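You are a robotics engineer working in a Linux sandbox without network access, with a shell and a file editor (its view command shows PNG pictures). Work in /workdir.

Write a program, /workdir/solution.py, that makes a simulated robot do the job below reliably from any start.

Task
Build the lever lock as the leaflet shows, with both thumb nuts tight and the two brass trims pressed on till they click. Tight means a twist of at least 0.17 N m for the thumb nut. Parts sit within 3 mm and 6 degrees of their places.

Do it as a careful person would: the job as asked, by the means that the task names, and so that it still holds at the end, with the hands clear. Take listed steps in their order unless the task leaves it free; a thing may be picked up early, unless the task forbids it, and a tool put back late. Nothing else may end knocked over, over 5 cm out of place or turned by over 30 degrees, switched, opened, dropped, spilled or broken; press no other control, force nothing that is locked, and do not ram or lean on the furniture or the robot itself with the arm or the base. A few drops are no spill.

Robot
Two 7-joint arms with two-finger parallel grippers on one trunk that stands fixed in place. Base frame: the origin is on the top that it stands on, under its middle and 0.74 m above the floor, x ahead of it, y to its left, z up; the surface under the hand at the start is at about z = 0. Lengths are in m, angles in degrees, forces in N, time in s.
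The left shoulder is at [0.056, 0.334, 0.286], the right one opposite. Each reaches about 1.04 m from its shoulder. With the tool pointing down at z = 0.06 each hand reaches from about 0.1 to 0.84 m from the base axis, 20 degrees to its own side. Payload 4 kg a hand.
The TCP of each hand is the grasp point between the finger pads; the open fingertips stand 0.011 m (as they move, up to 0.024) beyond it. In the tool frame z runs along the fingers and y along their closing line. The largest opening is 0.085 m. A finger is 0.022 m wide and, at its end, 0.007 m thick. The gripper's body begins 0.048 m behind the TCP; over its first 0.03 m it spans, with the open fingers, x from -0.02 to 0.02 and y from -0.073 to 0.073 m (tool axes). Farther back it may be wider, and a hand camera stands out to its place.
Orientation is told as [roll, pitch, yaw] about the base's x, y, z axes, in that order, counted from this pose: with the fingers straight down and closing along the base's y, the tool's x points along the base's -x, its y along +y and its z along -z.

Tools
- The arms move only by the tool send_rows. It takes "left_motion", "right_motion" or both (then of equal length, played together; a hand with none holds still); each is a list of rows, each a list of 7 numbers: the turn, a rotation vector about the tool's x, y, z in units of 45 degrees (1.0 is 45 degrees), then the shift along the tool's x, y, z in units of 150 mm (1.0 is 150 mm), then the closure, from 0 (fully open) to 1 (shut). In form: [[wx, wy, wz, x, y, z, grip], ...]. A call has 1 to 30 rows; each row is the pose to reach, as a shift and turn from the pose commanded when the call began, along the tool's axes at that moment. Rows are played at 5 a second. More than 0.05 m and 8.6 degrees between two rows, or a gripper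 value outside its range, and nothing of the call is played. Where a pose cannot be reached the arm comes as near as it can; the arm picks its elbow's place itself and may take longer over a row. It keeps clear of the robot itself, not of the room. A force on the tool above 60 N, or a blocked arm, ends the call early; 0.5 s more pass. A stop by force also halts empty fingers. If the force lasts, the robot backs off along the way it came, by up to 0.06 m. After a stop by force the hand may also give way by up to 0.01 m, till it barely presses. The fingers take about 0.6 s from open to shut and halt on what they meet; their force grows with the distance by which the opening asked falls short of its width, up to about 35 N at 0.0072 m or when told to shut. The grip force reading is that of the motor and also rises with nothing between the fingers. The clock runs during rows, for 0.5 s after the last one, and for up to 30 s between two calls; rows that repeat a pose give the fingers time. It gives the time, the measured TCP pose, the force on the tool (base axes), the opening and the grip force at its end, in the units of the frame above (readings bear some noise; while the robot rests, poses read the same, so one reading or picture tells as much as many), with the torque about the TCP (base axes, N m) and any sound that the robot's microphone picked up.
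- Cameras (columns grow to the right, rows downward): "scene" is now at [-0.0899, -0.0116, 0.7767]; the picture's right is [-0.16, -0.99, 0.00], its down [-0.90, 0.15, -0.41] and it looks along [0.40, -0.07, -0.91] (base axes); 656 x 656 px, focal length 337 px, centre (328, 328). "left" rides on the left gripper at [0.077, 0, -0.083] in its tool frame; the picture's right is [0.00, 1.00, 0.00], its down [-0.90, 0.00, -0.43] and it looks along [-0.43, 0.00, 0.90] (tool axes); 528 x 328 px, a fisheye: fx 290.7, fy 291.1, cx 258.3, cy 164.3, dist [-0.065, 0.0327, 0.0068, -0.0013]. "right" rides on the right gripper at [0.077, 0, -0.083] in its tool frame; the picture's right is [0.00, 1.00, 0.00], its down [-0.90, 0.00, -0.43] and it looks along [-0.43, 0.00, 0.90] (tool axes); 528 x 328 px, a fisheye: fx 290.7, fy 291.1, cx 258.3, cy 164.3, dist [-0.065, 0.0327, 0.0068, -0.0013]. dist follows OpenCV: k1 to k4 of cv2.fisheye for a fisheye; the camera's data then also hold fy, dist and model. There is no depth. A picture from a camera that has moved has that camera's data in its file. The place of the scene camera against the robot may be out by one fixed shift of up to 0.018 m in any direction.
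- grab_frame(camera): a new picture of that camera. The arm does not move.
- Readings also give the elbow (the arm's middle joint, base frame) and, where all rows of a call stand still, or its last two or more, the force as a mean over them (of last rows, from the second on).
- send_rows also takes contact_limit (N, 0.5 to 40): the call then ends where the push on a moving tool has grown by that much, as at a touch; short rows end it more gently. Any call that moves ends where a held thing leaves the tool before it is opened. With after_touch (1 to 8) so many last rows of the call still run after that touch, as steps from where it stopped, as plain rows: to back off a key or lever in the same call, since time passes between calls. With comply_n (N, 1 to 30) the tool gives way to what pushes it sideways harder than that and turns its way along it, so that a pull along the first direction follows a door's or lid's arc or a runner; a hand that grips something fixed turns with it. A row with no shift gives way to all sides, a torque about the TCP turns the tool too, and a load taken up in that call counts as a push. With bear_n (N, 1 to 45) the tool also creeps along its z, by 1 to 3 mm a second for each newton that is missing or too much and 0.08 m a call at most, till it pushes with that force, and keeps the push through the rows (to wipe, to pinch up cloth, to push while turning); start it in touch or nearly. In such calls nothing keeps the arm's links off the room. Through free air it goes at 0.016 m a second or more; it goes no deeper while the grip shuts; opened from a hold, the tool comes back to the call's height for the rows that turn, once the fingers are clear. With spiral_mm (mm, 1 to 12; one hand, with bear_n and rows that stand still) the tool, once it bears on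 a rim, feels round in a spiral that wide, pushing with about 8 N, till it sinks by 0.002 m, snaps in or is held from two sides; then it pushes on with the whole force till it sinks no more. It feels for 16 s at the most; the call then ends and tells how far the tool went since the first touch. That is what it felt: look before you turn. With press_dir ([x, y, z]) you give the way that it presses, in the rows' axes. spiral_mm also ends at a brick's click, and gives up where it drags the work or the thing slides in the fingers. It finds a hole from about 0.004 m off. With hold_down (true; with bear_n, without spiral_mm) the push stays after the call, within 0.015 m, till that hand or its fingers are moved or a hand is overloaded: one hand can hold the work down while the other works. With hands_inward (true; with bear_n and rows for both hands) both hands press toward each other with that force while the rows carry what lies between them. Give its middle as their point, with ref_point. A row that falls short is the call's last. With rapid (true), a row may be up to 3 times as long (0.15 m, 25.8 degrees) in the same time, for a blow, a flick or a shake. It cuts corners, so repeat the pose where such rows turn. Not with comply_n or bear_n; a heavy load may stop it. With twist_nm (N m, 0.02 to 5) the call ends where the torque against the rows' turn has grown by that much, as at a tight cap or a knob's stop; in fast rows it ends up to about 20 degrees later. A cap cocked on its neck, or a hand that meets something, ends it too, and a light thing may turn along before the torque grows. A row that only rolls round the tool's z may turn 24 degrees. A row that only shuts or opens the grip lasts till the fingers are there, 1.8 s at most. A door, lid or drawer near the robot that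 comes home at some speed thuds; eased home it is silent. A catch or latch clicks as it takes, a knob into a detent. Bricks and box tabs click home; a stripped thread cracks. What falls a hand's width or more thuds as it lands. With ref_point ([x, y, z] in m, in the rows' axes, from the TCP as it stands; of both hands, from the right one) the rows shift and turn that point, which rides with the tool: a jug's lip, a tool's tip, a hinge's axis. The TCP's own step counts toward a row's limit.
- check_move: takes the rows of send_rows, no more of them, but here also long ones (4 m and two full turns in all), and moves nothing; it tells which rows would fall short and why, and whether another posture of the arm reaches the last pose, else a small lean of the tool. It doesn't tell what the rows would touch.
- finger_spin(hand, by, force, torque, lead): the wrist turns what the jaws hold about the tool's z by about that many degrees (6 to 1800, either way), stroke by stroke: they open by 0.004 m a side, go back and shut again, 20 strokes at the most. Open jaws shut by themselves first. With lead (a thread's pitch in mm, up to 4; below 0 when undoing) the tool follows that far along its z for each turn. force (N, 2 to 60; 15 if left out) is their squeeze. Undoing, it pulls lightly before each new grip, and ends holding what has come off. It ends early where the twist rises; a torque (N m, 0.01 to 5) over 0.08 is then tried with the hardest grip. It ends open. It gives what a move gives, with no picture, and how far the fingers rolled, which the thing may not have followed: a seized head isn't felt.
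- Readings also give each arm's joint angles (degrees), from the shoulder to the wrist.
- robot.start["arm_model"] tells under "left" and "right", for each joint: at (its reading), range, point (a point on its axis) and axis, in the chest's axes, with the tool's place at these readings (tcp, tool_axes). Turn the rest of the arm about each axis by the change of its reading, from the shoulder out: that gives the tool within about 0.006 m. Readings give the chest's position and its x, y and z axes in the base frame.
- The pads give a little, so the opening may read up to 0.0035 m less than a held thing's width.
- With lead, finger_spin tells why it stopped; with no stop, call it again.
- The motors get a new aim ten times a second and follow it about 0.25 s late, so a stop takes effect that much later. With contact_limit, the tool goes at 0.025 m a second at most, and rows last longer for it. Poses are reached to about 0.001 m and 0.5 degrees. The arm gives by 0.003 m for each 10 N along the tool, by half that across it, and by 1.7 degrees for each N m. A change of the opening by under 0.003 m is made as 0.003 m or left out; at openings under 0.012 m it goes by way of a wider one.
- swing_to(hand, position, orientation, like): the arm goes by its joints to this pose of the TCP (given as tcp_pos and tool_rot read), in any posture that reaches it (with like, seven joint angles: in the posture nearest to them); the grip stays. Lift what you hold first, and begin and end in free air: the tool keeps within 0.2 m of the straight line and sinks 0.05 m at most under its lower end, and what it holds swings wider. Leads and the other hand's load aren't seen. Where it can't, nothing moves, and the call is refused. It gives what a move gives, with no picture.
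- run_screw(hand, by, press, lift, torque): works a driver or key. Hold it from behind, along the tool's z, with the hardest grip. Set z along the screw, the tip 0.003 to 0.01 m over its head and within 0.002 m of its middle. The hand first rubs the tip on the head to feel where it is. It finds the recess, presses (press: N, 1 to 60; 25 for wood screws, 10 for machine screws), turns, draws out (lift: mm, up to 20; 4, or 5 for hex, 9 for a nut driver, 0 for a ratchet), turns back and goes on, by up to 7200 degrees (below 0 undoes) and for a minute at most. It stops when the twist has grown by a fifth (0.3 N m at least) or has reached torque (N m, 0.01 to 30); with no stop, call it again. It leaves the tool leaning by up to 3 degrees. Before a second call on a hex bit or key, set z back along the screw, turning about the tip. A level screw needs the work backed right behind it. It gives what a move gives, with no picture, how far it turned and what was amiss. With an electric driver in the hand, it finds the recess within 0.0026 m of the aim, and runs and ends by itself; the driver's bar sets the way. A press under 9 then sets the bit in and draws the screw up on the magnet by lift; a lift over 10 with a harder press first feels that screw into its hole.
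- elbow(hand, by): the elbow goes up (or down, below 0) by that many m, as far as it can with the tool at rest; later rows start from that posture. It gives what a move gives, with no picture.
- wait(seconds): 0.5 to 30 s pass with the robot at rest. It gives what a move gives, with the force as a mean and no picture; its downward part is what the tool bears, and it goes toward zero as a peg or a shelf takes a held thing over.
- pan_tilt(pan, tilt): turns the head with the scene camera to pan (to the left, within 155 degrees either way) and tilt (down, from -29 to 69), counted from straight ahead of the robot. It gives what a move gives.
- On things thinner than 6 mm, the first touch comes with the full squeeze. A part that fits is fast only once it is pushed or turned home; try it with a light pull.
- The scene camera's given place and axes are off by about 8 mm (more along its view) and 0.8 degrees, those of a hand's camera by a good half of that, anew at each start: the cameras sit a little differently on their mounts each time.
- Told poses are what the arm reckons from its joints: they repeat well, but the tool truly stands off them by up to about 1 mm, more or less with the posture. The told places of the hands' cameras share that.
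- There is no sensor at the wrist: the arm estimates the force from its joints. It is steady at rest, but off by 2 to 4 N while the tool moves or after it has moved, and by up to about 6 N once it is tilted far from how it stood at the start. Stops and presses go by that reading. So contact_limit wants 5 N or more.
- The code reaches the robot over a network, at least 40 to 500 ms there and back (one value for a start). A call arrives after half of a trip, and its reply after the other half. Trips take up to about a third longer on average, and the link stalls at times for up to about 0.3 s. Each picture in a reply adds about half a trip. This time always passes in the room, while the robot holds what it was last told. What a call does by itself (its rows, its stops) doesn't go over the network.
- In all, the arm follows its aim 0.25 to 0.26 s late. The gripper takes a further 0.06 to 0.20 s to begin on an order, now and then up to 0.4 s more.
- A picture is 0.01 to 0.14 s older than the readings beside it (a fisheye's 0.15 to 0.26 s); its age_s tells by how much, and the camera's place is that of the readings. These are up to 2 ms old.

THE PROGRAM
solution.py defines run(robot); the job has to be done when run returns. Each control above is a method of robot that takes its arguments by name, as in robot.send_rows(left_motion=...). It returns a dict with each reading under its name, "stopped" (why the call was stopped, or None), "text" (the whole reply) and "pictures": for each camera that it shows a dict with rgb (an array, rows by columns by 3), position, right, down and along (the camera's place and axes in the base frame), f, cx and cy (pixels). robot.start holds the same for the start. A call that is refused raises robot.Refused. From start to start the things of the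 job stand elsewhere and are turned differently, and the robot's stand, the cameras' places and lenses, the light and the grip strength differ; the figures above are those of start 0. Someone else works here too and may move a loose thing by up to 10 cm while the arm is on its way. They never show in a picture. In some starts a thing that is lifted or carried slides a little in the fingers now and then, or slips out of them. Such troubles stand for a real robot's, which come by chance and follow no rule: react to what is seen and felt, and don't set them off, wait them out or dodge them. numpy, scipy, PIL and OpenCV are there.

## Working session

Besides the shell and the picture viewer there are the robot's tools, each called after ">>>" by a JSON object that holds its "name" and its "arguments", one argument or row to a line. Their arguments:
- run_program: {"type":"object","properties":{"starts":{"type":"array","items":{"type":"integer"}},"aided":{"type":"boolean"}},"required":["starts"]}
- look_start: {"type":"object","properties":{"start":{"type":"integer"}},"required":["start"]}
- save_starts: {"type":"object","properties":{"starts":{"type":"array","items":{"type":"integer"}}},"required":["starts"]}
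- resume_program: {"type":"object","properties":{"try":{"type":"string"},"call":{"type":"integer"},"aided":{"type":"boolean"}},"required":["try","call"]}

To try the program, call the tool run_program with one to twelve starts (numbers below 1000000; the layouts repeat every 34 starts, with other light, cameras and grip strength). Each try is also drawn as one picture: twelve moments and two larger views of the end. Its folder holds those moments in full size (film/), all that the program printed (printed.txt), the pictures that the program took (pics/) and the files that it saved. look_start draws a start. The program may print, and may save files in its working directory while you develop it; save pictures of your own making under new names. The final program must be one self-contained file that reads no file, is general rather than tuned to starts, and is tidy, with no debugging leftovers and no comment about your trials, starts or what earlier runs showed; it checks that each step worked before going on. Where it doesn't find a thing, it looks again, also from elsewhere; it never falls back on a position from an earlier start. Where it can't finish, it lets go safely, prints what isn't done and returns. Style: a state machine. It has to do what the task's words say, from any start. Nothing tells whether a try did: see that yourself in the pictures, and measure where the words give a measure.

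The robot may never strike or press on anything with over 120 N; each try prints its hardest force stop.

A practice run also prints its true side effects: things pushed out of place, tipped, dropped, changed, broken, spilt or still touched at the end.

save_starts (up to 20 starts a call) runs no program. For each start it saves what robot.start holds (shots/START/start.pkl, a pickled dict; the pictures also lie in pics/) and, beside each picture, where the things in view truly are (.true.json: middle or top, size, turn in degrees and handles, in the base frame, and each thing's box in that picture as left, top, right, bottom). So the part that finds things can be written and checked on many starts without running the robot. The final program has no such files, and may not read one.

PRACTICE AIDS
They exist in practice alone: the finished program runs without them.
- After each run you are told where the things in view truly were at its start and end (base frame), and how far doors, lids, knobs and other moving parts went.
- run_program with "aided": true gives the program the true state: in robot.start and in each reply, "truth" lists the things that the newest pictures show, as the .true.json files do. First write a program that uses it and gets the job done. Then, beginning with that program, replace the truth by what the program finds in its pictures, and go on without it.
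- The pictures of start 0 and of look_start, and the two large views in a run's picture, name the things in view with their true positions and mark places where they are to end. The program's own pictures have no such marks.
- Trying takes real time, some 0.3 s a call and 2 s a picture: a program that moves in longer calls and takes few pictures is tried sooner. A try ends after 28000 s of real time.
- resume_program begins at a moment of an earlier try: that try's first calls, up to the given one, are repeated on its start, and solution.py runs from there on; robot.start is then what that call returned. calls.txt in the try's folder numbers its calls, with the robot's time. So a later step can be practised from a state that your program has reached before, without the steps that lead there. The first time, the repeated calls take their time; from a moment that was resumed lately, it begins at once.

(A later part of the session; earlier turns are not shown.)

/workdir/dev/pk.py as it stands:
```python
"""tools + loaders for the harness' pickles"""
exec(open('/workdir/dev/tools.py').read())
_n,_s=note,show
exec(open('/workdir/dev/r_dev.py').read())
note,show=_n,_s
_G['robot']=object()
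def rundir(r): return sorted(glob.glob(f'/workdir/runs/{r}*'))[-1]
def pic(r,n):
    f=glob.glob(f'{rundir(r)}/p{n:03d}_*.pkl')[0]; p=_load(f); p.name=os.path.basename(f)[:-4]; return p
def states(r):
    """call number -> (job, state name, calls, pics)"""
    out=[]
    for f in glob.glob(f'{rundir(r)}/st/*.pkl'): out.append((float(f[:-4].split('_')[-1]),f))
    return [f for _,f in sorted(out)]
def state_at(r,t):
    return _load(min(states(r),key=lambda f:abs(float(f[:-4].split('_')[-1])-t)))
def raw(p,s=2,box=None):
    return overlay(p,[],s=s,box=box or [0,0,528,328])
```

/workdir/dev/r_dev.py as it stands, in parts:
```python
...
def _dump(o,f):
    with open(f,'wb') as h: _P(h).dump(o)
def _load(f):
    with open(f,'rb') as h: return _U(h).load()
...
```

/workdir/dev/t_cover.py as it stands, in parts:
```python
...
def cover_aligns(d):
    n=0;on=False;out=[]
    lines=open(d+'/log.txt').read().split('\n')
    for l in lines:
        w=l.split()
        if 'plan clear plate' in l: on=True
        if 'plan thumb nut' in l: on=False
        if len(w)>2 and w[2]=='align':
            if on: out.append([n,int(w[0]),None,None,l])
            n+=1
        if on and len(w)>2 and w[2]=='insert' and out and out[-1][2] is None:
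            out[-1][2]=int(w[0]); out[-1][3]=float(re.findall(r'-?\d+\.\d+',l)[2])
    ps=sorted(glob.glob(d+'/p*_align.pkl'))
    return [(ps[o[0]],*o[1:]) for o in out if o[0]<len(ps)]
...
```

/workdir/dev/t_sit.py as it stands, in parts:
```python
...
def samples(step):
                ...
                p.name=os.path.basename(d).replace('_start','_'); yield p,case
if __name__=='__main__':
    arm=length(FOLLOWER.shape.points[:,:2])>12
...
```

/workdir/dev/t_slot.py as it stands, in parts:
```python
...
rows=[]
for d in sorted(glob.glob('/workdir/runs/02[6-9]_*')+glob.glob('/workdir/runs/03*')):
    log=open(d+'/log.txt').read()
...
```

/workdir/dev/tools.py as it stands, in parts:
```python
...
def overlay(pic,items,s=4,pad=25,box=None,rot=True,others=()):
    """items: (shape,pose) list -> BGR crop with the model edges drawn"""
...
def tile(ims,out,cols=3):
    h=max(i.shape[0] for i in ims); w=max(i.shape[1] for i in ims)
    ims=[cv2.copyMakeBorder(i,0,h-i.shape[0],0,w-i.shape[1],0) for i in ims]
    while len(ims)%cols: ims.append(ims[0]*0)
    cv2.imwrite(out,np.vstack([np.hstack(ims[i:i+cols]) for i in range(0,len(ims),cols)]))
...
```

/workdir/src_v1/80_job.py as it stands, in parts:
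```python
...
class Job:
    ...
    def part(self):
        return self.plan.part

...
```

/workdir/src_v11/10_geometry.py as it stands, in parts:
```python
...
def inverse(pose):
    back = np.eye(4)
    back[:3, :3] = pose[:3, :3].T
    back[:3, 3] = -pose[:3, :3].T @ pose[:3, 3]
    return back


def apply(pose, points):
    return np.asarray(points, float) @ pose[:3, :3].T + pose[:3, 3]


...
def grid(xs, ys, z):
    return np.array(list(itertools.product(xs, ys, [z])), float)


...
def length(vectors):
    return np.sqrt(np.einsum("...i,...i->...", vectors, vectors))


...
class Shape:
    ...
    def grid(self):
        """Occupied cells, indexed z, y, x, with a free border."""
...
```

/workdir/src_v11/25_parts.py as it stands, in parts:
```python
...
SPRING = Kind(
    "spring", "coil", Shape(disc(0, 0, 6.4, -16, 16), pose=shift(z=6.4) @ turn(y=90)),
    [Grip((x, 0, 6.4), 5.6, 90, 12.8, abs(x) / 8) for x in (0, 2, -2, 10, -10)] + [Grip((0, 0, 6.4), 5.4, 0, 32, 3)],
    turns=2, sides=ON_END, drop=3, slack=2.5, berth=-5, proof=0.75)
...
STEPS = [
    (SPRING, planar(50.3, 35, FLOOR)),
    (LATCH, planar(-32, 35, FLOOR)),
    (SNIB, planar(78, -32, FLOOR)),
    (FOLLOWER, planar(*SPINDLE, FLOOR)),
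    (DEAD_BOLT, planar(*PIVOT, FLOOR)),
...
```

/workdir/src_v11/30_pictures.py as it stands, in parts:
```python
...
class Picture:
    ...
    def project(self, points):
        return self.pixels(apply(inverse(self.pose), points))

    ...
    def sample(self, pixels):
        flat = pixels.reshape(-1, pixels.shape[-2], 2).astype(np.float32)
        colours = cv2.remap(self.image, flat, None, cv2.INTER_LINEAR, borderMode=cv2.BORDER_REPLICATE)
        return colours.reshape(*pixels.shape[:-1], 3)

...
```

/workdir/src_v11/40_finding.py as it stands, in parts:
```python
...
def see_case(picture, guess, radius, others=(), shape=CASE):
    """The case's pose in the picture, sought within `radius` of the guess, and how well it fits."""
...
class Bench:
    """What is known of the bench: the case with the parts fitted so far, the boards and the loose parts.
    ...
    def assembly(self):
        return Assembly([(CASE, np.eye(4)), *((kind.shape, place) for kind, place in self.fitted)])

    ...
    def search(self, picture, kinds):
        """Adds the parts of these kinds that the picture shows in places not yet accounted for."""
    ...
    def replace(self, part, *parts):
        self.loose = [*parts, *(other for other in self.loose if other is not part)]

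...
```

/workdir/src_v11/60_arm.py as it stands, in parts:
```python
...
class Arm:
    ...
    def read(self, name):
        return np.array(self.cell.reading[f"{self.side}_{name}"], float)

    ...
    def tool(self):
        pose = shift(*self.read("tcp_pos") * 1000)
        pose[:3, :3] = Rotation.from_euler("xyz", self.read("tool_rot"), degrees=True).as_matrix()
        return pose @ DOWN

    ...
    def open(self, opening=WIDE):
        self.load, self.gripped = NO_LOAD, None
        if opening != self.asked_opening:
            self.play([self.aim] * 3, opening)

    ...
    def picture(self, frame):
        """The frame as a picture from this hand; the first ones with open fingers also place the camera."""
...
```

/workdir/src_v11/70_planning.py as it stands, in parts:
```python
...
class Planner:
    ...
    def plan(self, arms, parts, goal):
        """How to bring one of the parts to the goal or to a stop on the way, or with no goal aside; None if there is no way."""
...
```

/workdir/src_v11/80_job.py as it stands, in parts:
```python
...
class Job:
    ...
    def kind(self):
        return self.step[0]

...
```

View /workdir/v/m.png

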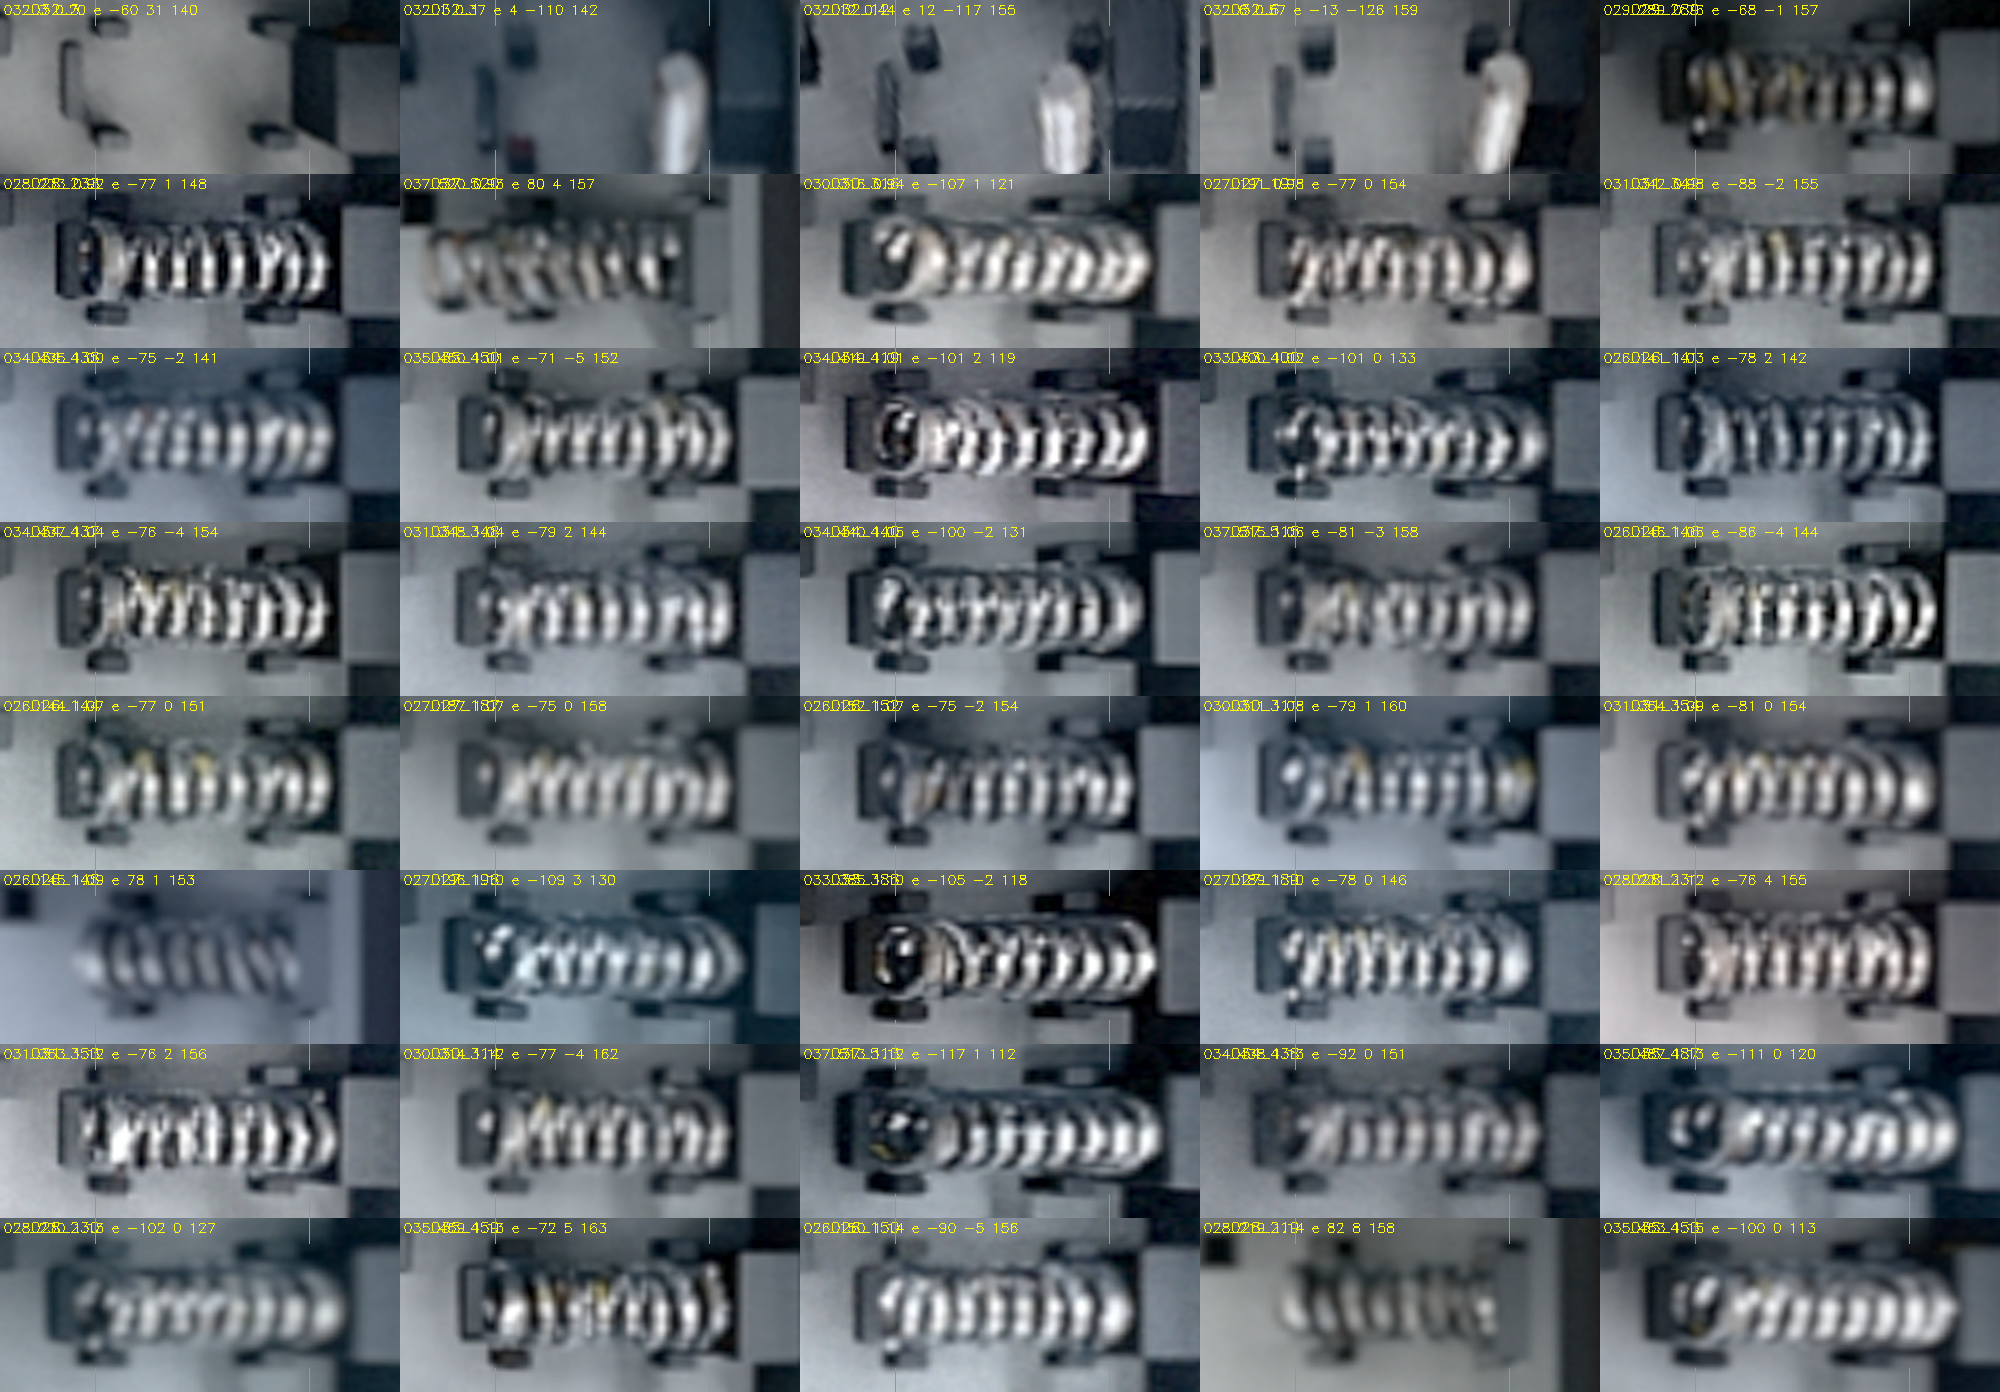

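```bash
cd /workdir && export OMP_NUM_THREADS=1 && grep -n -m40 "" runs/037_start520/log.txt | cut -c1-200; cat > /tmp/a.py <<'EOF'
exec(open('/workdir/dev/pk.py').read())
r='037_start520'
ims=[]
for t,n in ((66,6),(84,7),(86,7),(104,8)):
    pass
for f in states(r)[:14]:
    s=_load(f); print(f.split('/')[-1], s[1] if isinstance(s,(list,tuple)) else type(s))
EOF
python /tmp/a.py; cat dev/r_dev.py
```

```text
1:0 0s >> find_case 
2:2 15s case [410.33 -6.48 -1.37] 0.15 0.77
3:2 15s cpu 15.91
4:2 15s >> survey 0
5:4 25s scan 624 201 ['key board', 'spring', 'latch bolt', 'follower', 'sleeve', 'clear plate', 'oval trim', 'key', 'knob']
6:6 36s scan 423 151 ['spring', 'latch bolt', 'follower', 'oval trim']
7:8 46s scan 272 120 ['spring']
8:10 54s scan 152 45 []
9:10 54s cpu 20.07
10:10 54s >> choose 0
11:10 54s plan spring left 10.39 True 0.00 0.00 1.85 6.09 12.80 0.00
12:10 54s >> approach 0
13:14 66s close look 0.70 [-2.09 0.81 -0.00] [-0.00 0.00 0.31] 0
14:14 66s plan spring right 10.37 True 0.00 0.00 3.06 6.11 12.80 0.00
15:14 66s >> approach 0
16:19 84s close look 0.70 [0.11 0.14 -0.00] [-0.00 -0.00 -0.22] 1
17:19 84s plan spring right 10.37 True 0.00 0.00 3.06 6.11 12.80 0.00
18:19 84s >> grasp 0
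19:22 94s down [0.56 -0.16 -0.20] 41.80 41.60
20:23 96s closed 13.30 12.80 [0.40 0.10 1.70]
21:24 98s >> carry 0
22:29 104s >> align 0
23:30 104s held [0.58 0.33 0.34 0.34]
24:30 104s align 0.69 [-0.01 -0.84 0.28] held [-0.02 0.12 -0.04] [-0.00 0.07 0.52]
25:30 104s >> insert 0
26:33 113s insert [-0.08 0.26 -0.03] [-1.20 0.70 3.90]
27:33 113s >> release 0
28:38 121s >> inspect 0
29:39 121s sits 0.93 [0.22 -0.08 0.04] [0.00 0.11 1.29]
30:39 121s >> accept 0
31:39 121s >> note_done 0
32:39 121s >> choose 1
33:39 121s plan latch bolt left 3.50 True 0.00 0.00 0.26 1.94 8.00 0.00
34:39 121s >> approach 1
35:45 134s close look 0.83 [-0.55 0.41 0.00] [-0.00 -0.00 -0.11] 0
36:45 134s >> grasp 1
37:48 142s down [-0.10 0.17 -0.67] 18.00 17.80
38:49 143s closed 8.00 8.00 [-2.80 -0.30 1.20]
39:50 145s >> carry 1
40:61 162s >> align 1
0.5851_0.4058_14.6.pkl survey
0.3722_0.5435_54.0.pkl choose
0.5483_0.3615_66.0.pkl approach
1.2876_0.5315_83.5.pkl grasp
1.2876_0.5064_97.9.pkl carry
1.2876_0.5730_104.5.pkl align
1.2876_0.5411_113.2.pkl release
1.2876_0.5863_120.6.pkl inspect
0.1644_0.4931_134.2.pkl grasp
0.1398_0.4931_145.2.pkl carry
0.5075_0.4930_161.8.pkl align
0.4783_0.4931_171.2.pkl release
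0.5222_0.4931_178.8.pkl inspect
1.0273_0.5628_223.3.pkl recover


# ---- development harness ----
import pickle, glob, os, json, traceback
np.set_printoptions(precision=2,suppress=True,linewidth=200)
_G=dict(n=0,calls=0,pic=0,job=None,state='')
_KINDS={K.name:K for K in [s[0] for s in STEPS]+BOARDS}
def _fmt(a):
    if isinstance(a,(float,np.floating)): return '%.2f'%a
    if isinstance(a,np.ndarray): return '['+' '.join('%.2f'%x for x in a.ravel())+']'
    return str(a)
def note(*a):
    with open('log.txt','a') as f: f.write('%d %.0fs '%(_G['calls'],_G.get('t',0))+' '.join(map(_fmt,a))+'\n')
def show(pic,items,s=3):
    im=cv2.resize(np.ascontiguousarray(pic.rgb[:,:,::-1]),None,fx=s,fy=s,interpolation=cv2.INTER_CUBIC)
    for k,(sh,T) in enumerate(items):
        idx,_=pic.visible(sh,T,[o for o in items if o[0] is not sh])
        for q in pic.project(apply(T,sh.points[idx]))*s+(s-1)/2:
            cv2.circle(im,tuple(np.round(q*16).astype(int)),9,[(0,255,0),(255,0,255),(0,0,255),(255,255,0)][k%4],-1,cv2.LINE_AA,4)
    cv2.imwrite('o%03d_%s.jpg'%(_G['pic'],_G['state']),cv2.rotate(im,cv2.ROTATE_180),[1,88])
class _P(pickle.Pickler):
    def persistent_id(self,o):
        if isinstance(o,Kind): return ('K',o.name)
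        if o is _G['robot']: return ('R',)
        if isinstance(o,type) and globals().get(o.__name__) is o and o.__module__==Job.__module__: return ('T',o.__name__)
        if isinstance(o,Shape):
            for k,v in globals().items():
                if v is o: return ('T',k)
            for k,v in _KINDS.items():
                if v.shape is o: return ('S',k)
    def reducer_override(self,o):
        if isinstance(o,Picture):
            d={k:v for k,v in vars(o).items() if k in('camera','tool','opening','fingers','rgb','focal','centre','fisheye','told','pose','balls')}
            d['tints']={}
            return object.__new__,(Picture,),d
        return NotImplemented
class _U(pickle.Unpickler):
    def persistent_load(self,p):
        return _KINDS[p[1]] if p[0]=='K' else _G['robot'] if p[0]=='R' else _KINDS[p[1]].shape if p[0]=='S' else globals()[p[1]]
Picture.image=functools.cached_property(lambda s:s.rgb.astype(np.float32)); Picture.image.__set_name__(Picture,'image')
def _dump(o,f):
    with open(f,'wb') as h: _P(h).dump(o)
def _load(f):
    with open(f,'rb') as h: return _U(h).load()
_call=Cell.call
def _logged(self,name,**k):
    try: r=_call(self,name,**k)
    except NoWay as e: note('REFUSED',name,e,{a:np.round(b,3).tolist() if a!='hand' else b for a,b in k.items() if 'motion' not in a}); raise
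    finally: _G['calls']+=1
    _G['t']=r.get('time_s',_G.get('t',0)); _G['last']=r
    extra=[l for l in r.get('text','').split('\n') if not l.startswith(('left','right','time_s','chest','head pan','taken','stopped','strokes','fingers rolled'))]
    if r.get('stopped') and 'as much as was asked' not in r['stopped'] or extra: note('!!',name,r.get('stopped'),extra)
    with open('text.txt','a') as f: f.write('#%d %s %s\n%s\n'%(_G['calls'],name,{a:b for a,b in k.items() if 'motion' not in a},r.get('text','')))
    return r
Cell.call=_logged
_play=Arm.play
def _played(self,poses,*a,**k):
    r=_play(self,poses,*a,**k)
    with open('aims.txt','a') as f: f.write(json.dumps([_G['calls'],self.side,bool(r),poses[-1].tolist(),self.tool.tolist(),self.joints.tolist(),self.read('ft_force').tolist()])+'\n')
    return r
Arm.play=_played
_look=Arm.look
def _saved(self):
    p=_look(self); _G['pic']+=1; _dump(p,'p%03d_%s.pkl'%(_G['pic'],_G['state'])); return p
Arm.look=_saved
def _key(r): return '%.4f_%.4f_%.1f'%(sum(r['left_tcp_pos']),sum(r['right_tcp_pos']),r['time_s'])
def _hook(job,state):
    _G['state']=state.__name__; _G['job']=job
    if _G.get('last') and job.bench:
        keep=job.cell.reading; job.cell.reading={k:v for k,v in keep.items() if k not in('pictures','truth')}
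        os.makedirs('st',exist_ok=True); f='st/%s.pkl'%_key(keep)
        if not os.path.exists(f): _dump((job,state.__name__,_G['calls'],_G['pic']),f)
        job.cell.reading=keep
    note('>>',state.__name__,len(job.bench.fitted) if job.bench else '')
def _wrap(name):
    f=getattr(Job,name)
    @functools.wraps(f)
    def g(self,*a):
        if _G.get('depth'): return f(self,*a)
        _hook(self,g); t0=time.process_time(); _G['depth']=1
        try:
            if STOP(self,name): return None
            return f(self,*a)
        except (Trouble,Stuck) as e: note('TROUBLE',name,e); raise
        except Exception: note('EXCEPTION',traceback.format_exc()); raise
        finally:
            _G['depth']=0
            if time.process_time()-t0>8: note('cpu',time.process_time()-t0)
    setattr(Job,name,g)
def STOP(job,name): return False
_run=run
def run(robot):
    _G['robot']=robot
    for n in STATES: _wrap(n)
    try:
        if robot.start['time_s']>0.5:
            num=lambda k:np.array(list(map(float,k.split('_'))))*(100,100,1)
            f=min(sorted(glob.glob('/workdir/runs/*_%s/st/*.pkl'%os.getcwd().split('_')[-1]),reverse=True),key=lambda f:round(length(num(os.path.basename(f)[:-4])-num(_key(robot.start))),1))
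            note('key',_key(robot.start))
            job,name,_G['calls'],_G['pic']=_load(f); job.cell.reading=robot.start; note('resumed',f)
            job.run(RESUME(job,name))
        else: _run(robot)
    except Exception: note(traceback.format_exc()); print(traceback.format_exc()[-600:])
def RESUME(job,name): return getattr(job,name)
STATES='find_case survey seek examine accept note_slip pass_over choose approach grasp gauge carry align insert screw centre press release inspect note_done recover set_down give_up finish'.split()
```

```bash
cd /workdir && export OMP_NUM_THREADS=1 && cat > /tmp/a.py <<'EOF'
exec(open('/workdir/dev/pk.py').read())
r='037_start520'
ims=[]
j=state_at(r,83.5)[0]
for n in (6,7):
    p=pic(r,n); ims+= [overlay(p,[(SPRING.shape,j.part.pose)],s=6,pad=(55,55))]
j2=state_at(r,104.5)[0]
p=pic(r,8); ims+=[overlay(p,[(SPRING.shape,p.tool@j2.plan.held)],s=6,pad=(55,55))]
print(j2.plan.held, j2.plan.take.tool, j2.plan.put.tool)
p=pic(r,9); case,_=see_case(p,j.bench.case,0)
ims+=[overlay(p,[(SPRING.shape,case@STEPS[0][1])],s=6,pad=(55,55))]
p=pic(r,16); case,_=see_case(p,j.bench.case,0)
ims+=[overlay(p,[(SPRING.shape,case@STEPS[0][1])],s=6,pad=(55,55))]
p=pic(r,25); case,_=see_case(p,j.bench.case,0)
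ims+=[overlay(p,[(SPRING.shape,case@STEPS[0][1])],s=6,pad=(55,55))]
tile(ims,'/workdir/v/m.png',3)
EOF
python /tmp/a.py; python - <<'EOF'
import json,numpy as np
np.set_printoptions(precision=2,suppress=True)
for l in open('/workdir/runs/037_start520/aims.txt'):
    a=json.loads(l)
    if 19<=a[0]<=40: print(a[0],a[1],a[2],np.array(a[3])[:3,3],np.array(a[4])[:3,3],a[6])
EOF
grep -A14 -e '^#3[1-6] ' runs/037_start520/text.txt | grep -e '^#' -e right_width -e stopped -e right_ft
```

```text
[[-1.    0.   -0.    0.56]
 [ 0.    1.    0.   -0.  ]
 [ 0.   -0.   -1.   27.2 ]
 [ 0.    0.    0.    1.  ]] [[  1.     0.08  -0.   519.75]
 [  0.08  -1.    -0.   -60.79]
 [ -0.     0.    -1.    27.4 ]
 [  0.     0.     0.     1.  ]] [[  1.     0.    -0.   460.55]
 [  0.    -1.    -0.    28.65]
 [ -0.     0.    -1.    52.9 ]
 [  0.     0.     0.     1.  ]]
20 right False [519.75 -60.79  57.4 ] [519.5 -60.6  57.6] [-0.6, 1.0, 0.7]
21 right False [519.75 -60.79  47.95] [520.  -60.4  48. ] [0.4, -0.5, 1.8]
22 right False [519.75 -60.79  27.4 ] [519.2 -61.   27.2] [1.1, 0.2, -1.1]
23 right False [519.75 -60.79  27.4 ] [519.1 -60.6  27.5] [0.4, 0.1, 1.7]
24 right False [519.75 -60.79  47.4 ] [519.4 -60.8  47.8] [1.2, 1.9, -2.4]
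25 right False [519.75 -60.79  84.21] [519.5 -61.   84.5] [0.2, 0.0, -2.3]
29 right False [459.98  28.65  84.29] [460.4  28.7  83.9] [-0.9, 1.1, 2.5]
31 right False [454.98  27.82  80.72] [455.   28.4  80.7] [1.5, 0.8, -0.9]
32 right False [459.98  27.84  55.13] [459.7  27.7  54.7] [-0.1, 2.0, 1.2]
33 right False [459.98  27.84  51.13] [459.9  28.1  53.1] [-1.2, 0.7, 3.9]
34 right False [459.9  28.1  53.1] [459.8  28.1  53.2] [-0.7, 1.5, 0.4]
35 right False [459.9  28.1  53.1] [459.9  27.8  53.2] [-2.3, -3.7, -0.8]
36 right False [459.9   28.07  68.1 ] [460.   28.9  68.5] [-2.1, -0.5, -1.5]
37 right False [459.9   28.02  98.1 ] [459.6  28.5  98.4] [-1.1, -0.1, -0.9]
38 right False [459.9   28.02  98.1 ] [459.6  28.6  98.1] [-1.2, -0.1, -0.9]
40 right False [459.9   28.02 140.  ] [459.6  28.4 140.5] [-1.6, -0.3, -2.7]
#31 send_rows {}
right_ft_force: [1.5, 0.8, -0.9]
right_width: 0.0129
#32 send_rows {'contact_limit': 6}
right_ft_force: [-0.1, 2.0, 1.2]
right_width: 0.0129
#33 send_rows {'contact_limit': 6}
right_ft_force: [-1.2, 0.7, 3.9]
right_width: 0.0129
#34 send_rows {}
right_ft_force: [-0.7, 1.5, 0.4]
right_width: 0.0129
#35 send_rows {}
right_ft_force: [-2.3, -3.7, -0.8]
#36 send_rows {}
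right_ft_force: [-2.1, -0.5, -1.5]
right_width: 0.0157
```

View /workdir/v/m.png

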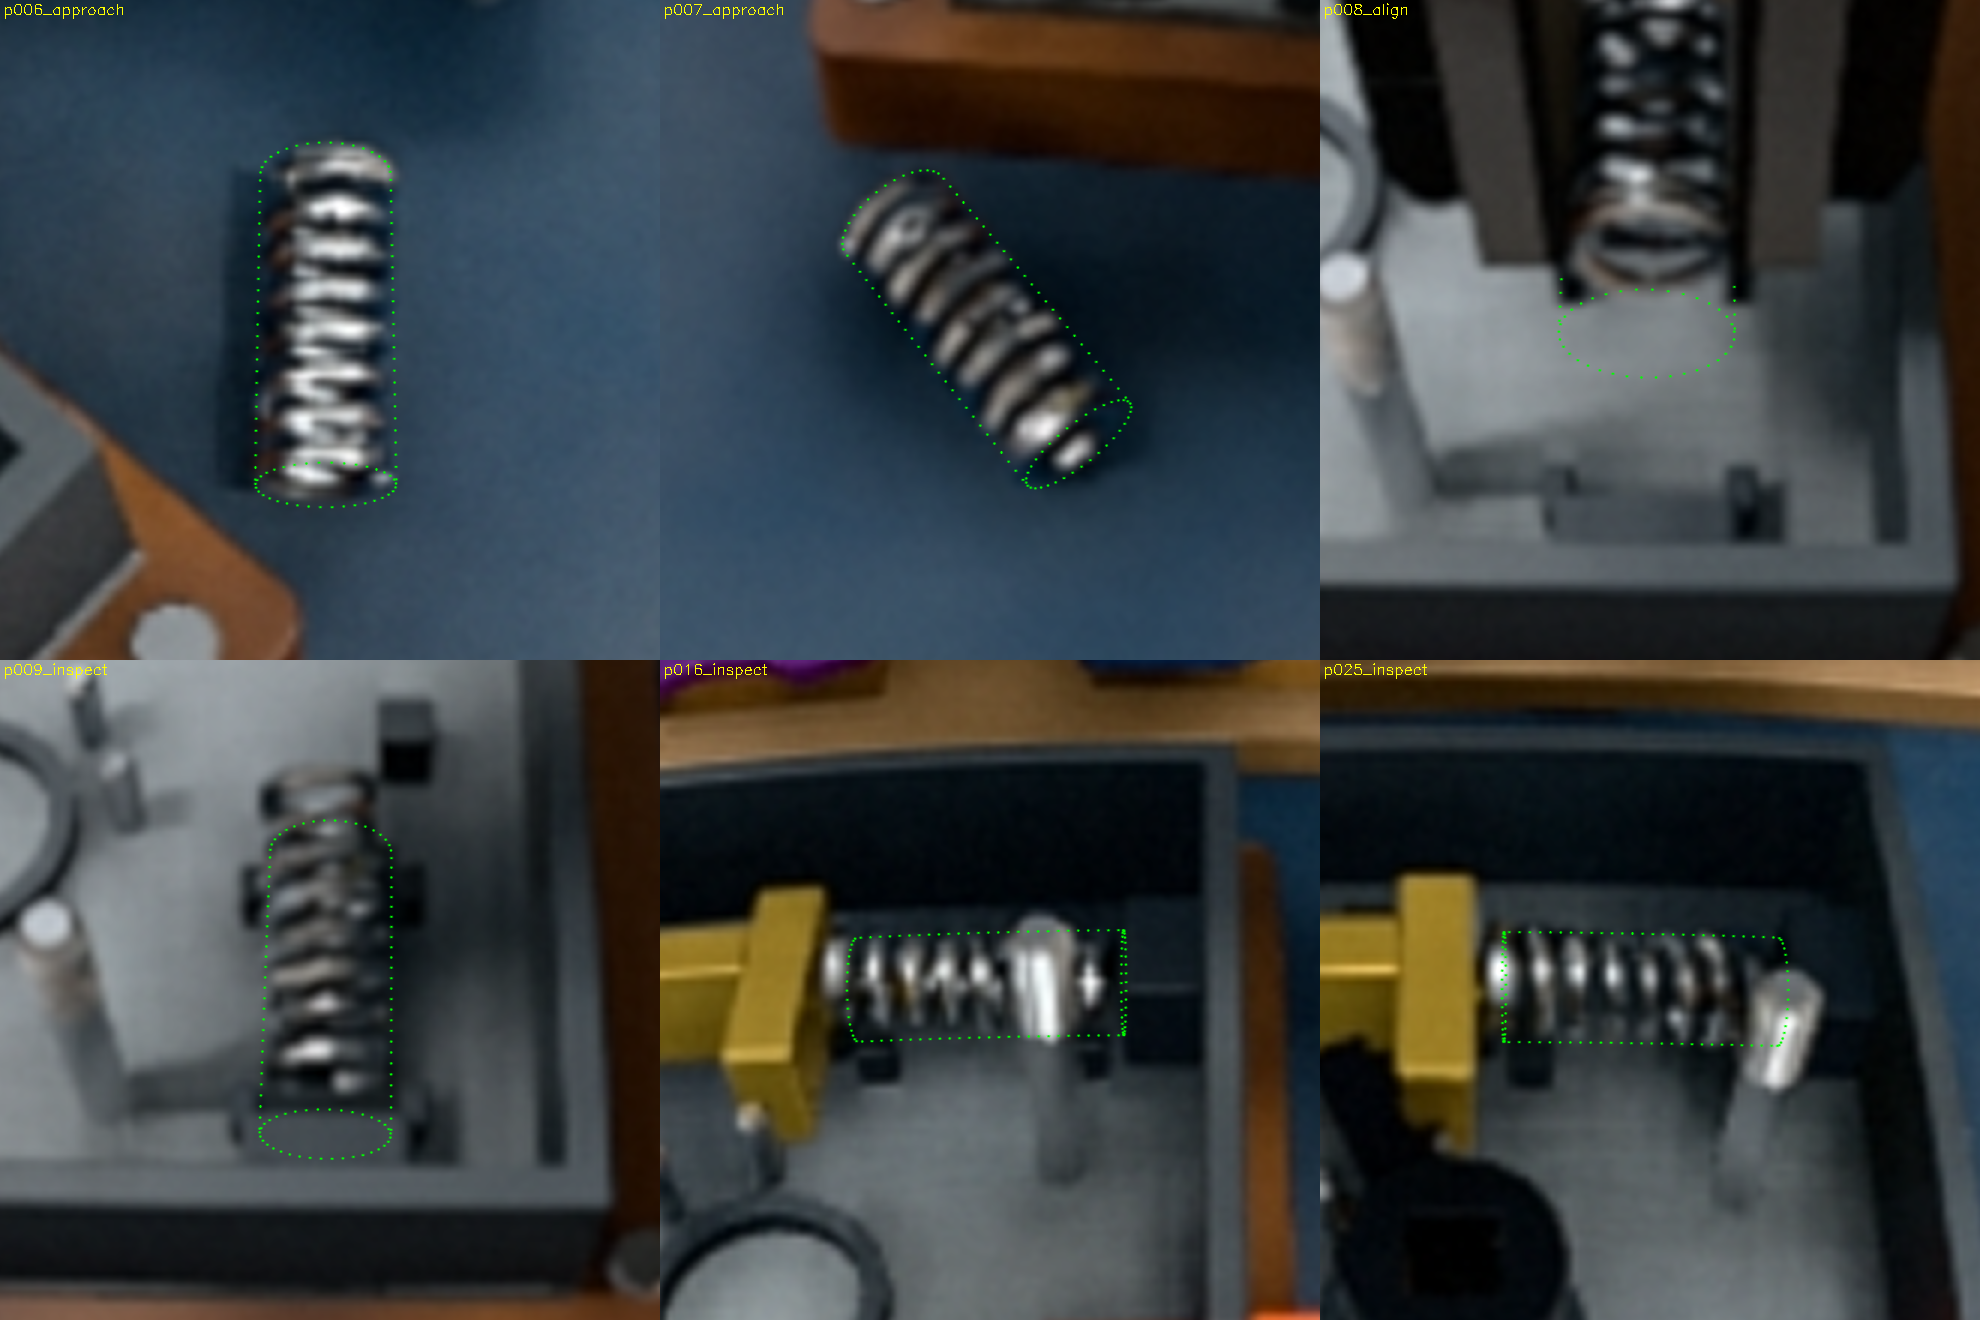

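```bash
cd /workdir && export OMP_NUM_THREADS=1 && cat > dev/t_spr2.py <<'EOF'
"""collects in-hand spring pictures with the planned hold"""
exec(open('/workdir/dev/pk.py').read())
import re,pickle
out=[]
for d in sorted(glob.glob('/workdir/runs/02[6-9]_*')+glob.glob('/workdir/runs/03*')):
    log=open(d+'/log.txt').read()
    m=re.search(r'^(\d+) (\d+)s >> align 0',log,re.M)
    fs=sorted(glob.glob(d+'/p*_align.pkl'))
    if not m or not fs or 'resumed' in log: continue
    try:
        p=_load(fs[0]); t=float(m.group(2))
        f=min(glob.glob(d+'/st/*.pkl'),key=lambda f:abs(float(f[:-4].split('_')[-1])-t))
        j=_load(f)[0]
        if j.part.kind is not SPRING: continue
        p.name=os.path.basename(d).replace('_start','_')
        out.append((p.name,p,j.plan.held,j.bench.case))
    except Exception as e: print(d,repr(e)[:80])
print(len(out))
_dump(out,'/workdir/dev/spr_held.pkl')
EOF
python dev/t_spr2.py; cat > /tmp/a.py <<'EOF'
exec(open('/workdir/dev/pk.py').read())
out=_load('/workdir/dev/spr_held.pkl'); ims=[]
for n,p,held,case in out[-60:]:
    p.name=n; c=p.project(apply(p.tool@held,SPRING.middle)).astype(int)
    ims.append((255*(overlay(p,[(SPRING.shape,p.tool@held)],s=2,box=[c[0]-42,c[1]-65,c[0]+42,c[1]+60])/255.)**0.7).astype(np.uint8))
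tile(ims,'/workdir/v/m.png',12)
EOF
python /tmp/a.py
```

```text
/workdir/runs/026_start136 AttributeError("'Job' object has no attribute 'part'")
/workdir/runs/026_start138 AttributeError("'Job' object has no attribute 'part'")
/workdir/runs/026_start139 AttributeError("'Job' object has no attribute 'part'")
/workdir/runs/026_start141 AttributeError("'Job' object has no attribute 'part'")
/workdir/runs/026_start143 AttributeError("'Job' object has no attribute 'part'")
/workdir/runs/026_start144 AttributeError("'Job' object has no attribute 'part'")
/workdir/runs/026_start145 AttributeError("'Job' object has no attribute 'part'")
/workdir/runs/026_start146 AttributeError("'Job' object has no attribute 'part'")
/workdir/runs/026_start148 AttributeError("'Job' object has no attribute 'part'")
/workdir/runs/026_start150 AttributeError("'Job' object has no attribute 'part'")
/workdir/runs/026_start152 AttributeError("'Job' object has no attribute 'part'")
/workdir/runs/027_start181 AttributeError("'NoneType' object has no attribute 'kind'")
/workdir/runs/027_start196 AttributeError("'NoneType' object has no attribute 'kind'")
/workdir/runs/028_start219 AttributeError("'NoneType' object has no attribute 'kind'")
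/workdir/runs/028_start229 AttributeError("'NoneType' object has no attribute 'kind'")
/workdir/runs/028_start231 AttributeError("'NoneType' object has no attribute 'kind'")
/workdir/runs/028_start234 AttributeError("'NoneType' object has no attribute 'kind'")
/workdir/runs/029_start273 AttributeError("'NoneType' object has no attribute 'kind'")
/workdir/runs/030_start311 AttributeError("'NoneType' object has no attribute 'kind'")
/workdir/runs/031_start340 AttributeError("'NoneType' object has no attribute 'kind'")
/workdir/runs/031_start354 AttributeError("'NoneType' object has no attribute 'kind'")
/workdir/runs/033_start379 AttributeError("'NoneType' object has no attribute 'kind'")
/workdir/runs/033_start394 AttributeError("'NoneType' object has no attribute 'kind'")
78
```

View /workdir/v/m.png

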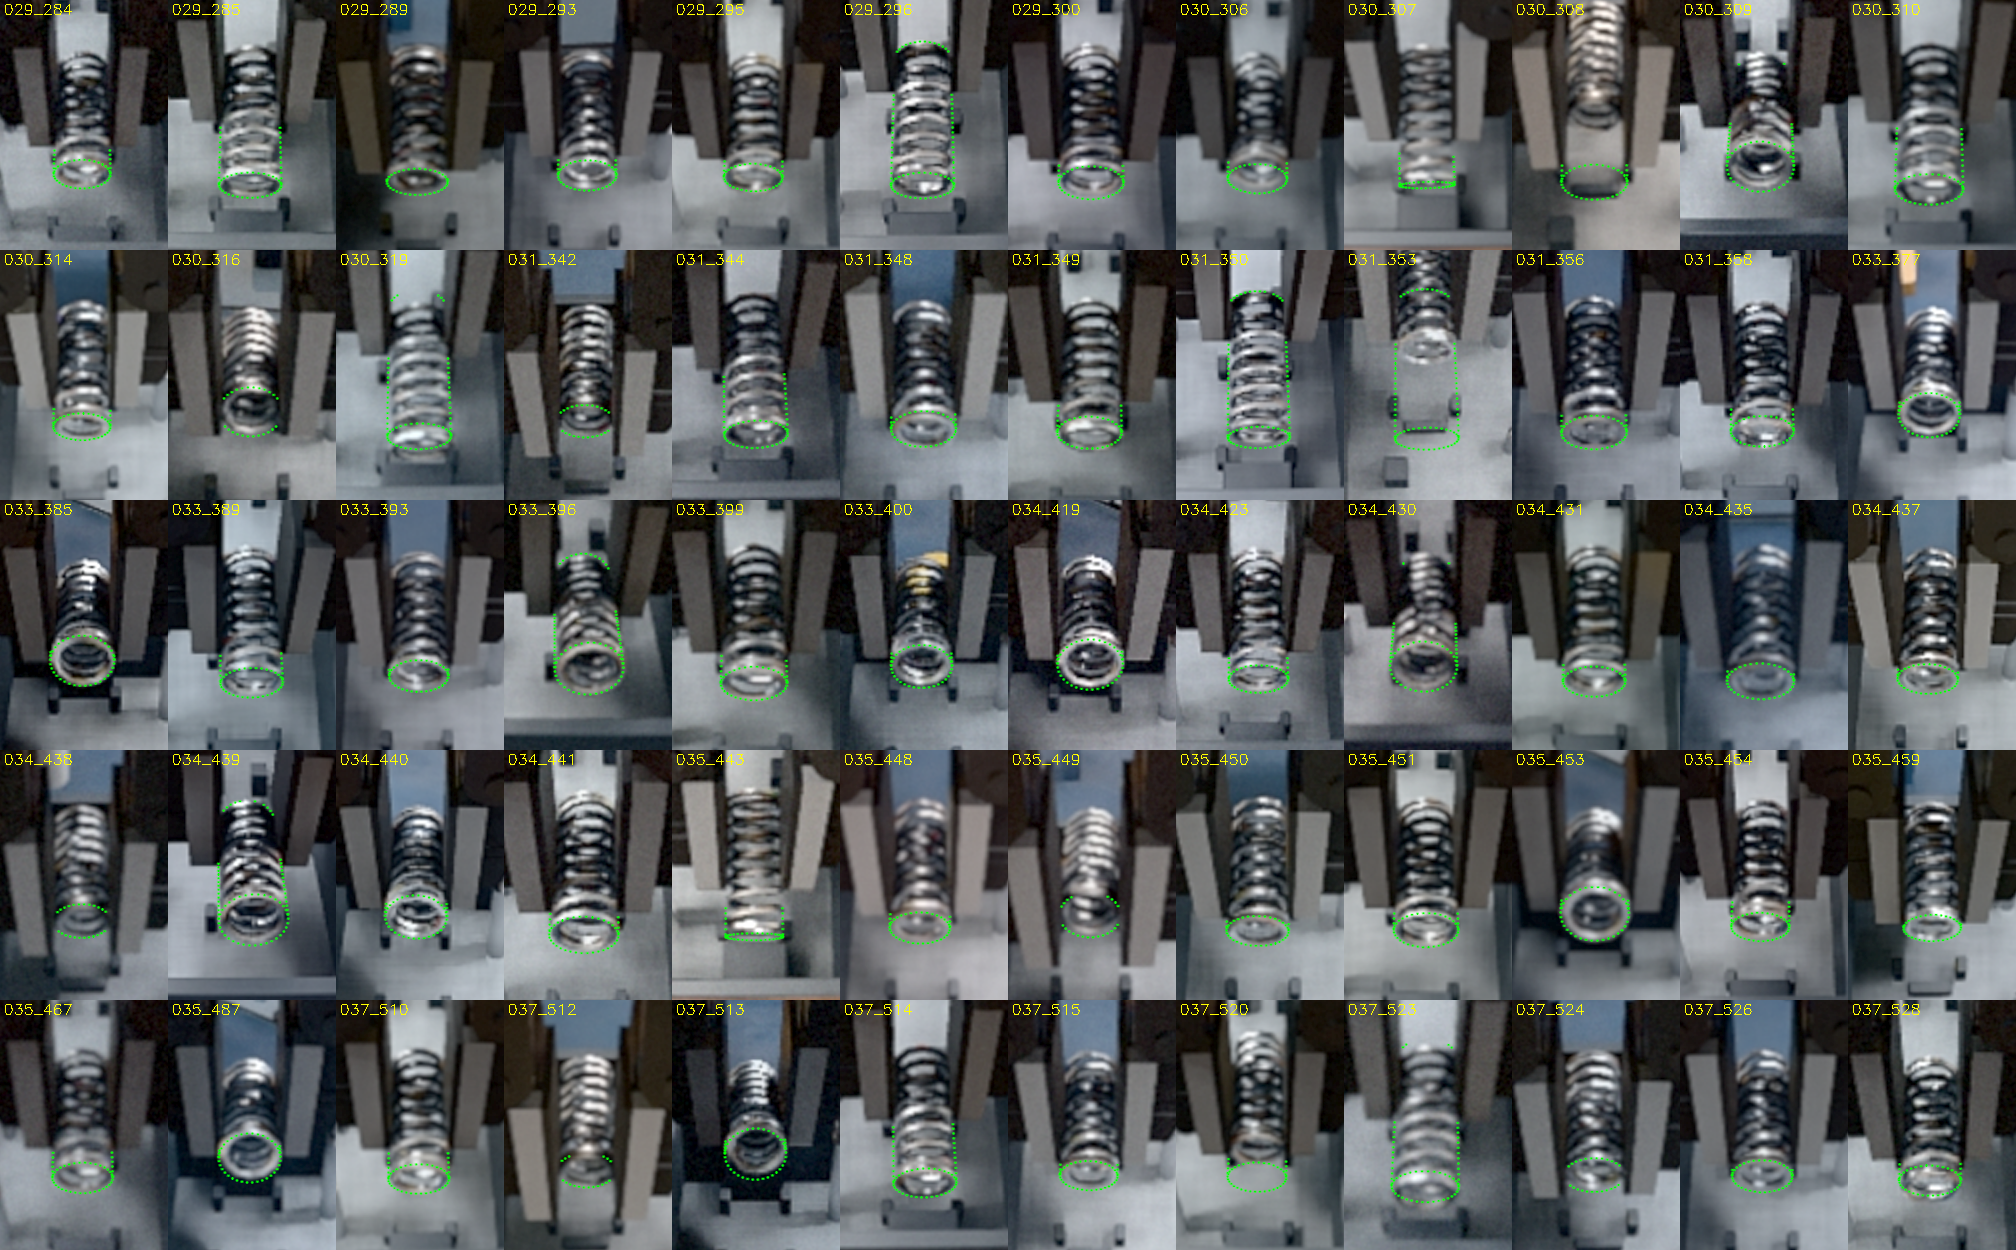

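```bash
cd /workdir && export OMP_NUM_THREADS=1 && grep -e "align" -e held -e slid -e "plan spring" runs/030_start308/log.txt | head -8 | cut -c1-150;  grep -e "align" -e held -e slid -e "plan spring" runs/031_start353/log.txt | head -8| cut -c1-150; sed -n 1,40p src/10_geometry.py; grep -n "def grid" -A4 src/*.py; cat > dev/t_spr3.py <<'EOF'
exec(open('/workdir/dev/t_sit.py').read().split("if __name__")[0])
rows=[]
for p,case0 in samples(0):
    if p.name.startswith('032'): continue
    b=Bench(case0,None); kind,place=STEPS[0]
    case,_=see_case(p,b.case,0,[(kind.shape,b.case@place)],b.assembly())
    rows.append((p.name,p,case))
_dump(rows,'/workdir/dev/spr_seat.pkl'); print(len(rows))
EOF
python dev/t_spr3.py
```

```text
21 87s plan spring left 0.96 False 0.00 0.00 0.22 0.73 12.80 0.00
30 109s plan spring left 0.94 False 0.00 0.00 0.21 0.73 12.80 0.00
39 140s plan spring left 0.95 False 0.00 0.00 0.22 0.73 12.80 0.00
48 162s plan spring left 0.94 False 0.00 0.00 0.21 0.73 12.80 0.00
93 286s plan spring right 9.11 True 3.41 0.00 1.29 6.63 12.80 0.00
114 352s plan spring right 3.26 False 0.37 25.00 0.80 2.14 12.80 35.00
133 411s plan spring right 5.52 False 6.05 0.00 3.50 0.08 12.80 28.00
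172 558s plan spring right 11.01 True 2.65 0.00 0.41 6.65 12.80 0.00
13 72s plan spring left 13.20 True 0.00 0.00 3.17 6.08 12.80 0.00
31 135s plan spring right 7.58 True 0.03 0.00 0.07 6.06 12.80 0.00
49 184s >> align 0
50 184s held [0.64 0.36 0.35 0.36]
50 184s align 0.72 [-0.11 -0.54 0.71] held [-0.28 -0.13 0.13] [0.01 -0.39 -0.24]
104 323s >> align 1
105 323s held [0.77 0.53 0.51 0.47]
105 323s align 0.69 [0.07 -0.50 0.79] held [0.27 0.05 0.15] [-0.15 -0.22 -0.17]
import collections
import contextlib
import functools
import heapq
import itertools
import time

import cv2
import numpy as np
from scipy.ndimage import percentile_filter
from scipy.optimize import least_squares
from scipy.spatial import ConvexHull, Delaunay
from scipy.spatial.distance import cdist
from scipy.spatial.transform import Rotation

# ----------------------------------------------------------------------------------------------
# Poses (4 x 4 matrices; lengths in mm, angles in degrees)
# ----------------------------------------------------------------------------------------------

UP = np.array([0.0, 0.0, 1.0])
NO_LOAD = np.zeros((0, 4))


def shift(x=0.0, y=0.0, z=0.0):
    pose = np.eye(4)
    pose[:3, 3] = x, y, z
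    return pose


def turn(x=0.0, y=0.0, z=0.0):
    """The pose that turns by this rotation vector."""
    pose = np.eye(4)
    pose[:3, :3] = cv2.Rodrigues(np.radians(np.array([x, y, z], float)))[0]
    return pose


def planar(x, y, z=0.0, yaw=0.0):
    return shift(x, y, z) @ turn(z=yaw)


src/10_geometry.py:84:def grid(xs, ys, z):
src/10_geometry.py-85-    return np.array(list(itertools.product(xs, ys, [z])), float)
src/10_geometry.py-86-
src/10_geometry.py-87-
src/10_geometry.py-88-def spaced(points, gap):
--
src/10_geometry.py:187:    def grid(self):
src/10_geometry.py-188-        """Occupied cells, indexed z, y, x, with a free border."""
src/10_geometry.py-189-        if self._grid is None:
src/10_geometry.py-190-            size = np.ceil((self.high - self.low) / self.CELL).astype(int) + 5
src/10_geometry.py-191-            grid = np.zeros(size[::-1], np.uint8)
101
```

```bash
cd /workdir && export OMP_NUM_THREADS=1 && cat > dev/t_spr4.py <<'EOF'
exec(open('/workdir/dev/pk.py').read())
H=[(n,p,p.tool@h) for n,p,h,c in _load('/workdir/dev/spr_held.pkl') if n not in('030_308','031_353')]
S=[(n,p,c@STEPS[0][1]) for n,p,c in _load('/workdir/dev/spr_seat.pkl')]
def strip(picture,pose,along,lat=np.arange(-4,4.1,0.5)):
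    pts=apply(pose,grid(along,lat,6.4)).reshape(len(along),len(lat),3)
    return picture.sample(picture.project(pts)).mean(2)
def extent(picture,pose):
    eye=apply(inverse(pose),picture.eye)-(0,0,6.4); off=length(eye[1:])
    return [e+np.sign(e)*6.4*abs(e-eye[0])/off for e in (-16,16)]
if __name__=='__main__':
    along=np.arange(-36,36,0.25)
    cols=[]
    for D in (H[:38],H[38:],S[:50],S[50:]):
        ims=[]
        for n,p,pose in D:
            s=strip(p,pose,along).T; s=np.clip(255*(s/255)**0.7,0,255).astype(np.uint8)
            im=cv2.cvtColor(cv2.resize(s,(432,22)),cv2.COLOR_GRAY2BGR)
            for e in extent(p,pose): cv2.line(im,(round((e+36)*6),0),(round((e+36)*6),22),(0,255,0),1)
            cv2.putText(im,n,(1,12),0,0.4,(0,255,255),1); ims.append(cv2.copyMakeBorder(im,0,2,0,6,0))
        while len(ims)<52: ims.append(ims[0]*0)
        cols.append(np.vstack(ims))
    cv2.imwrite('/workdir/v/m.png',np.hstack(cols))
EOF
python dev/t_spr4.py
```

```text
(no output)
```

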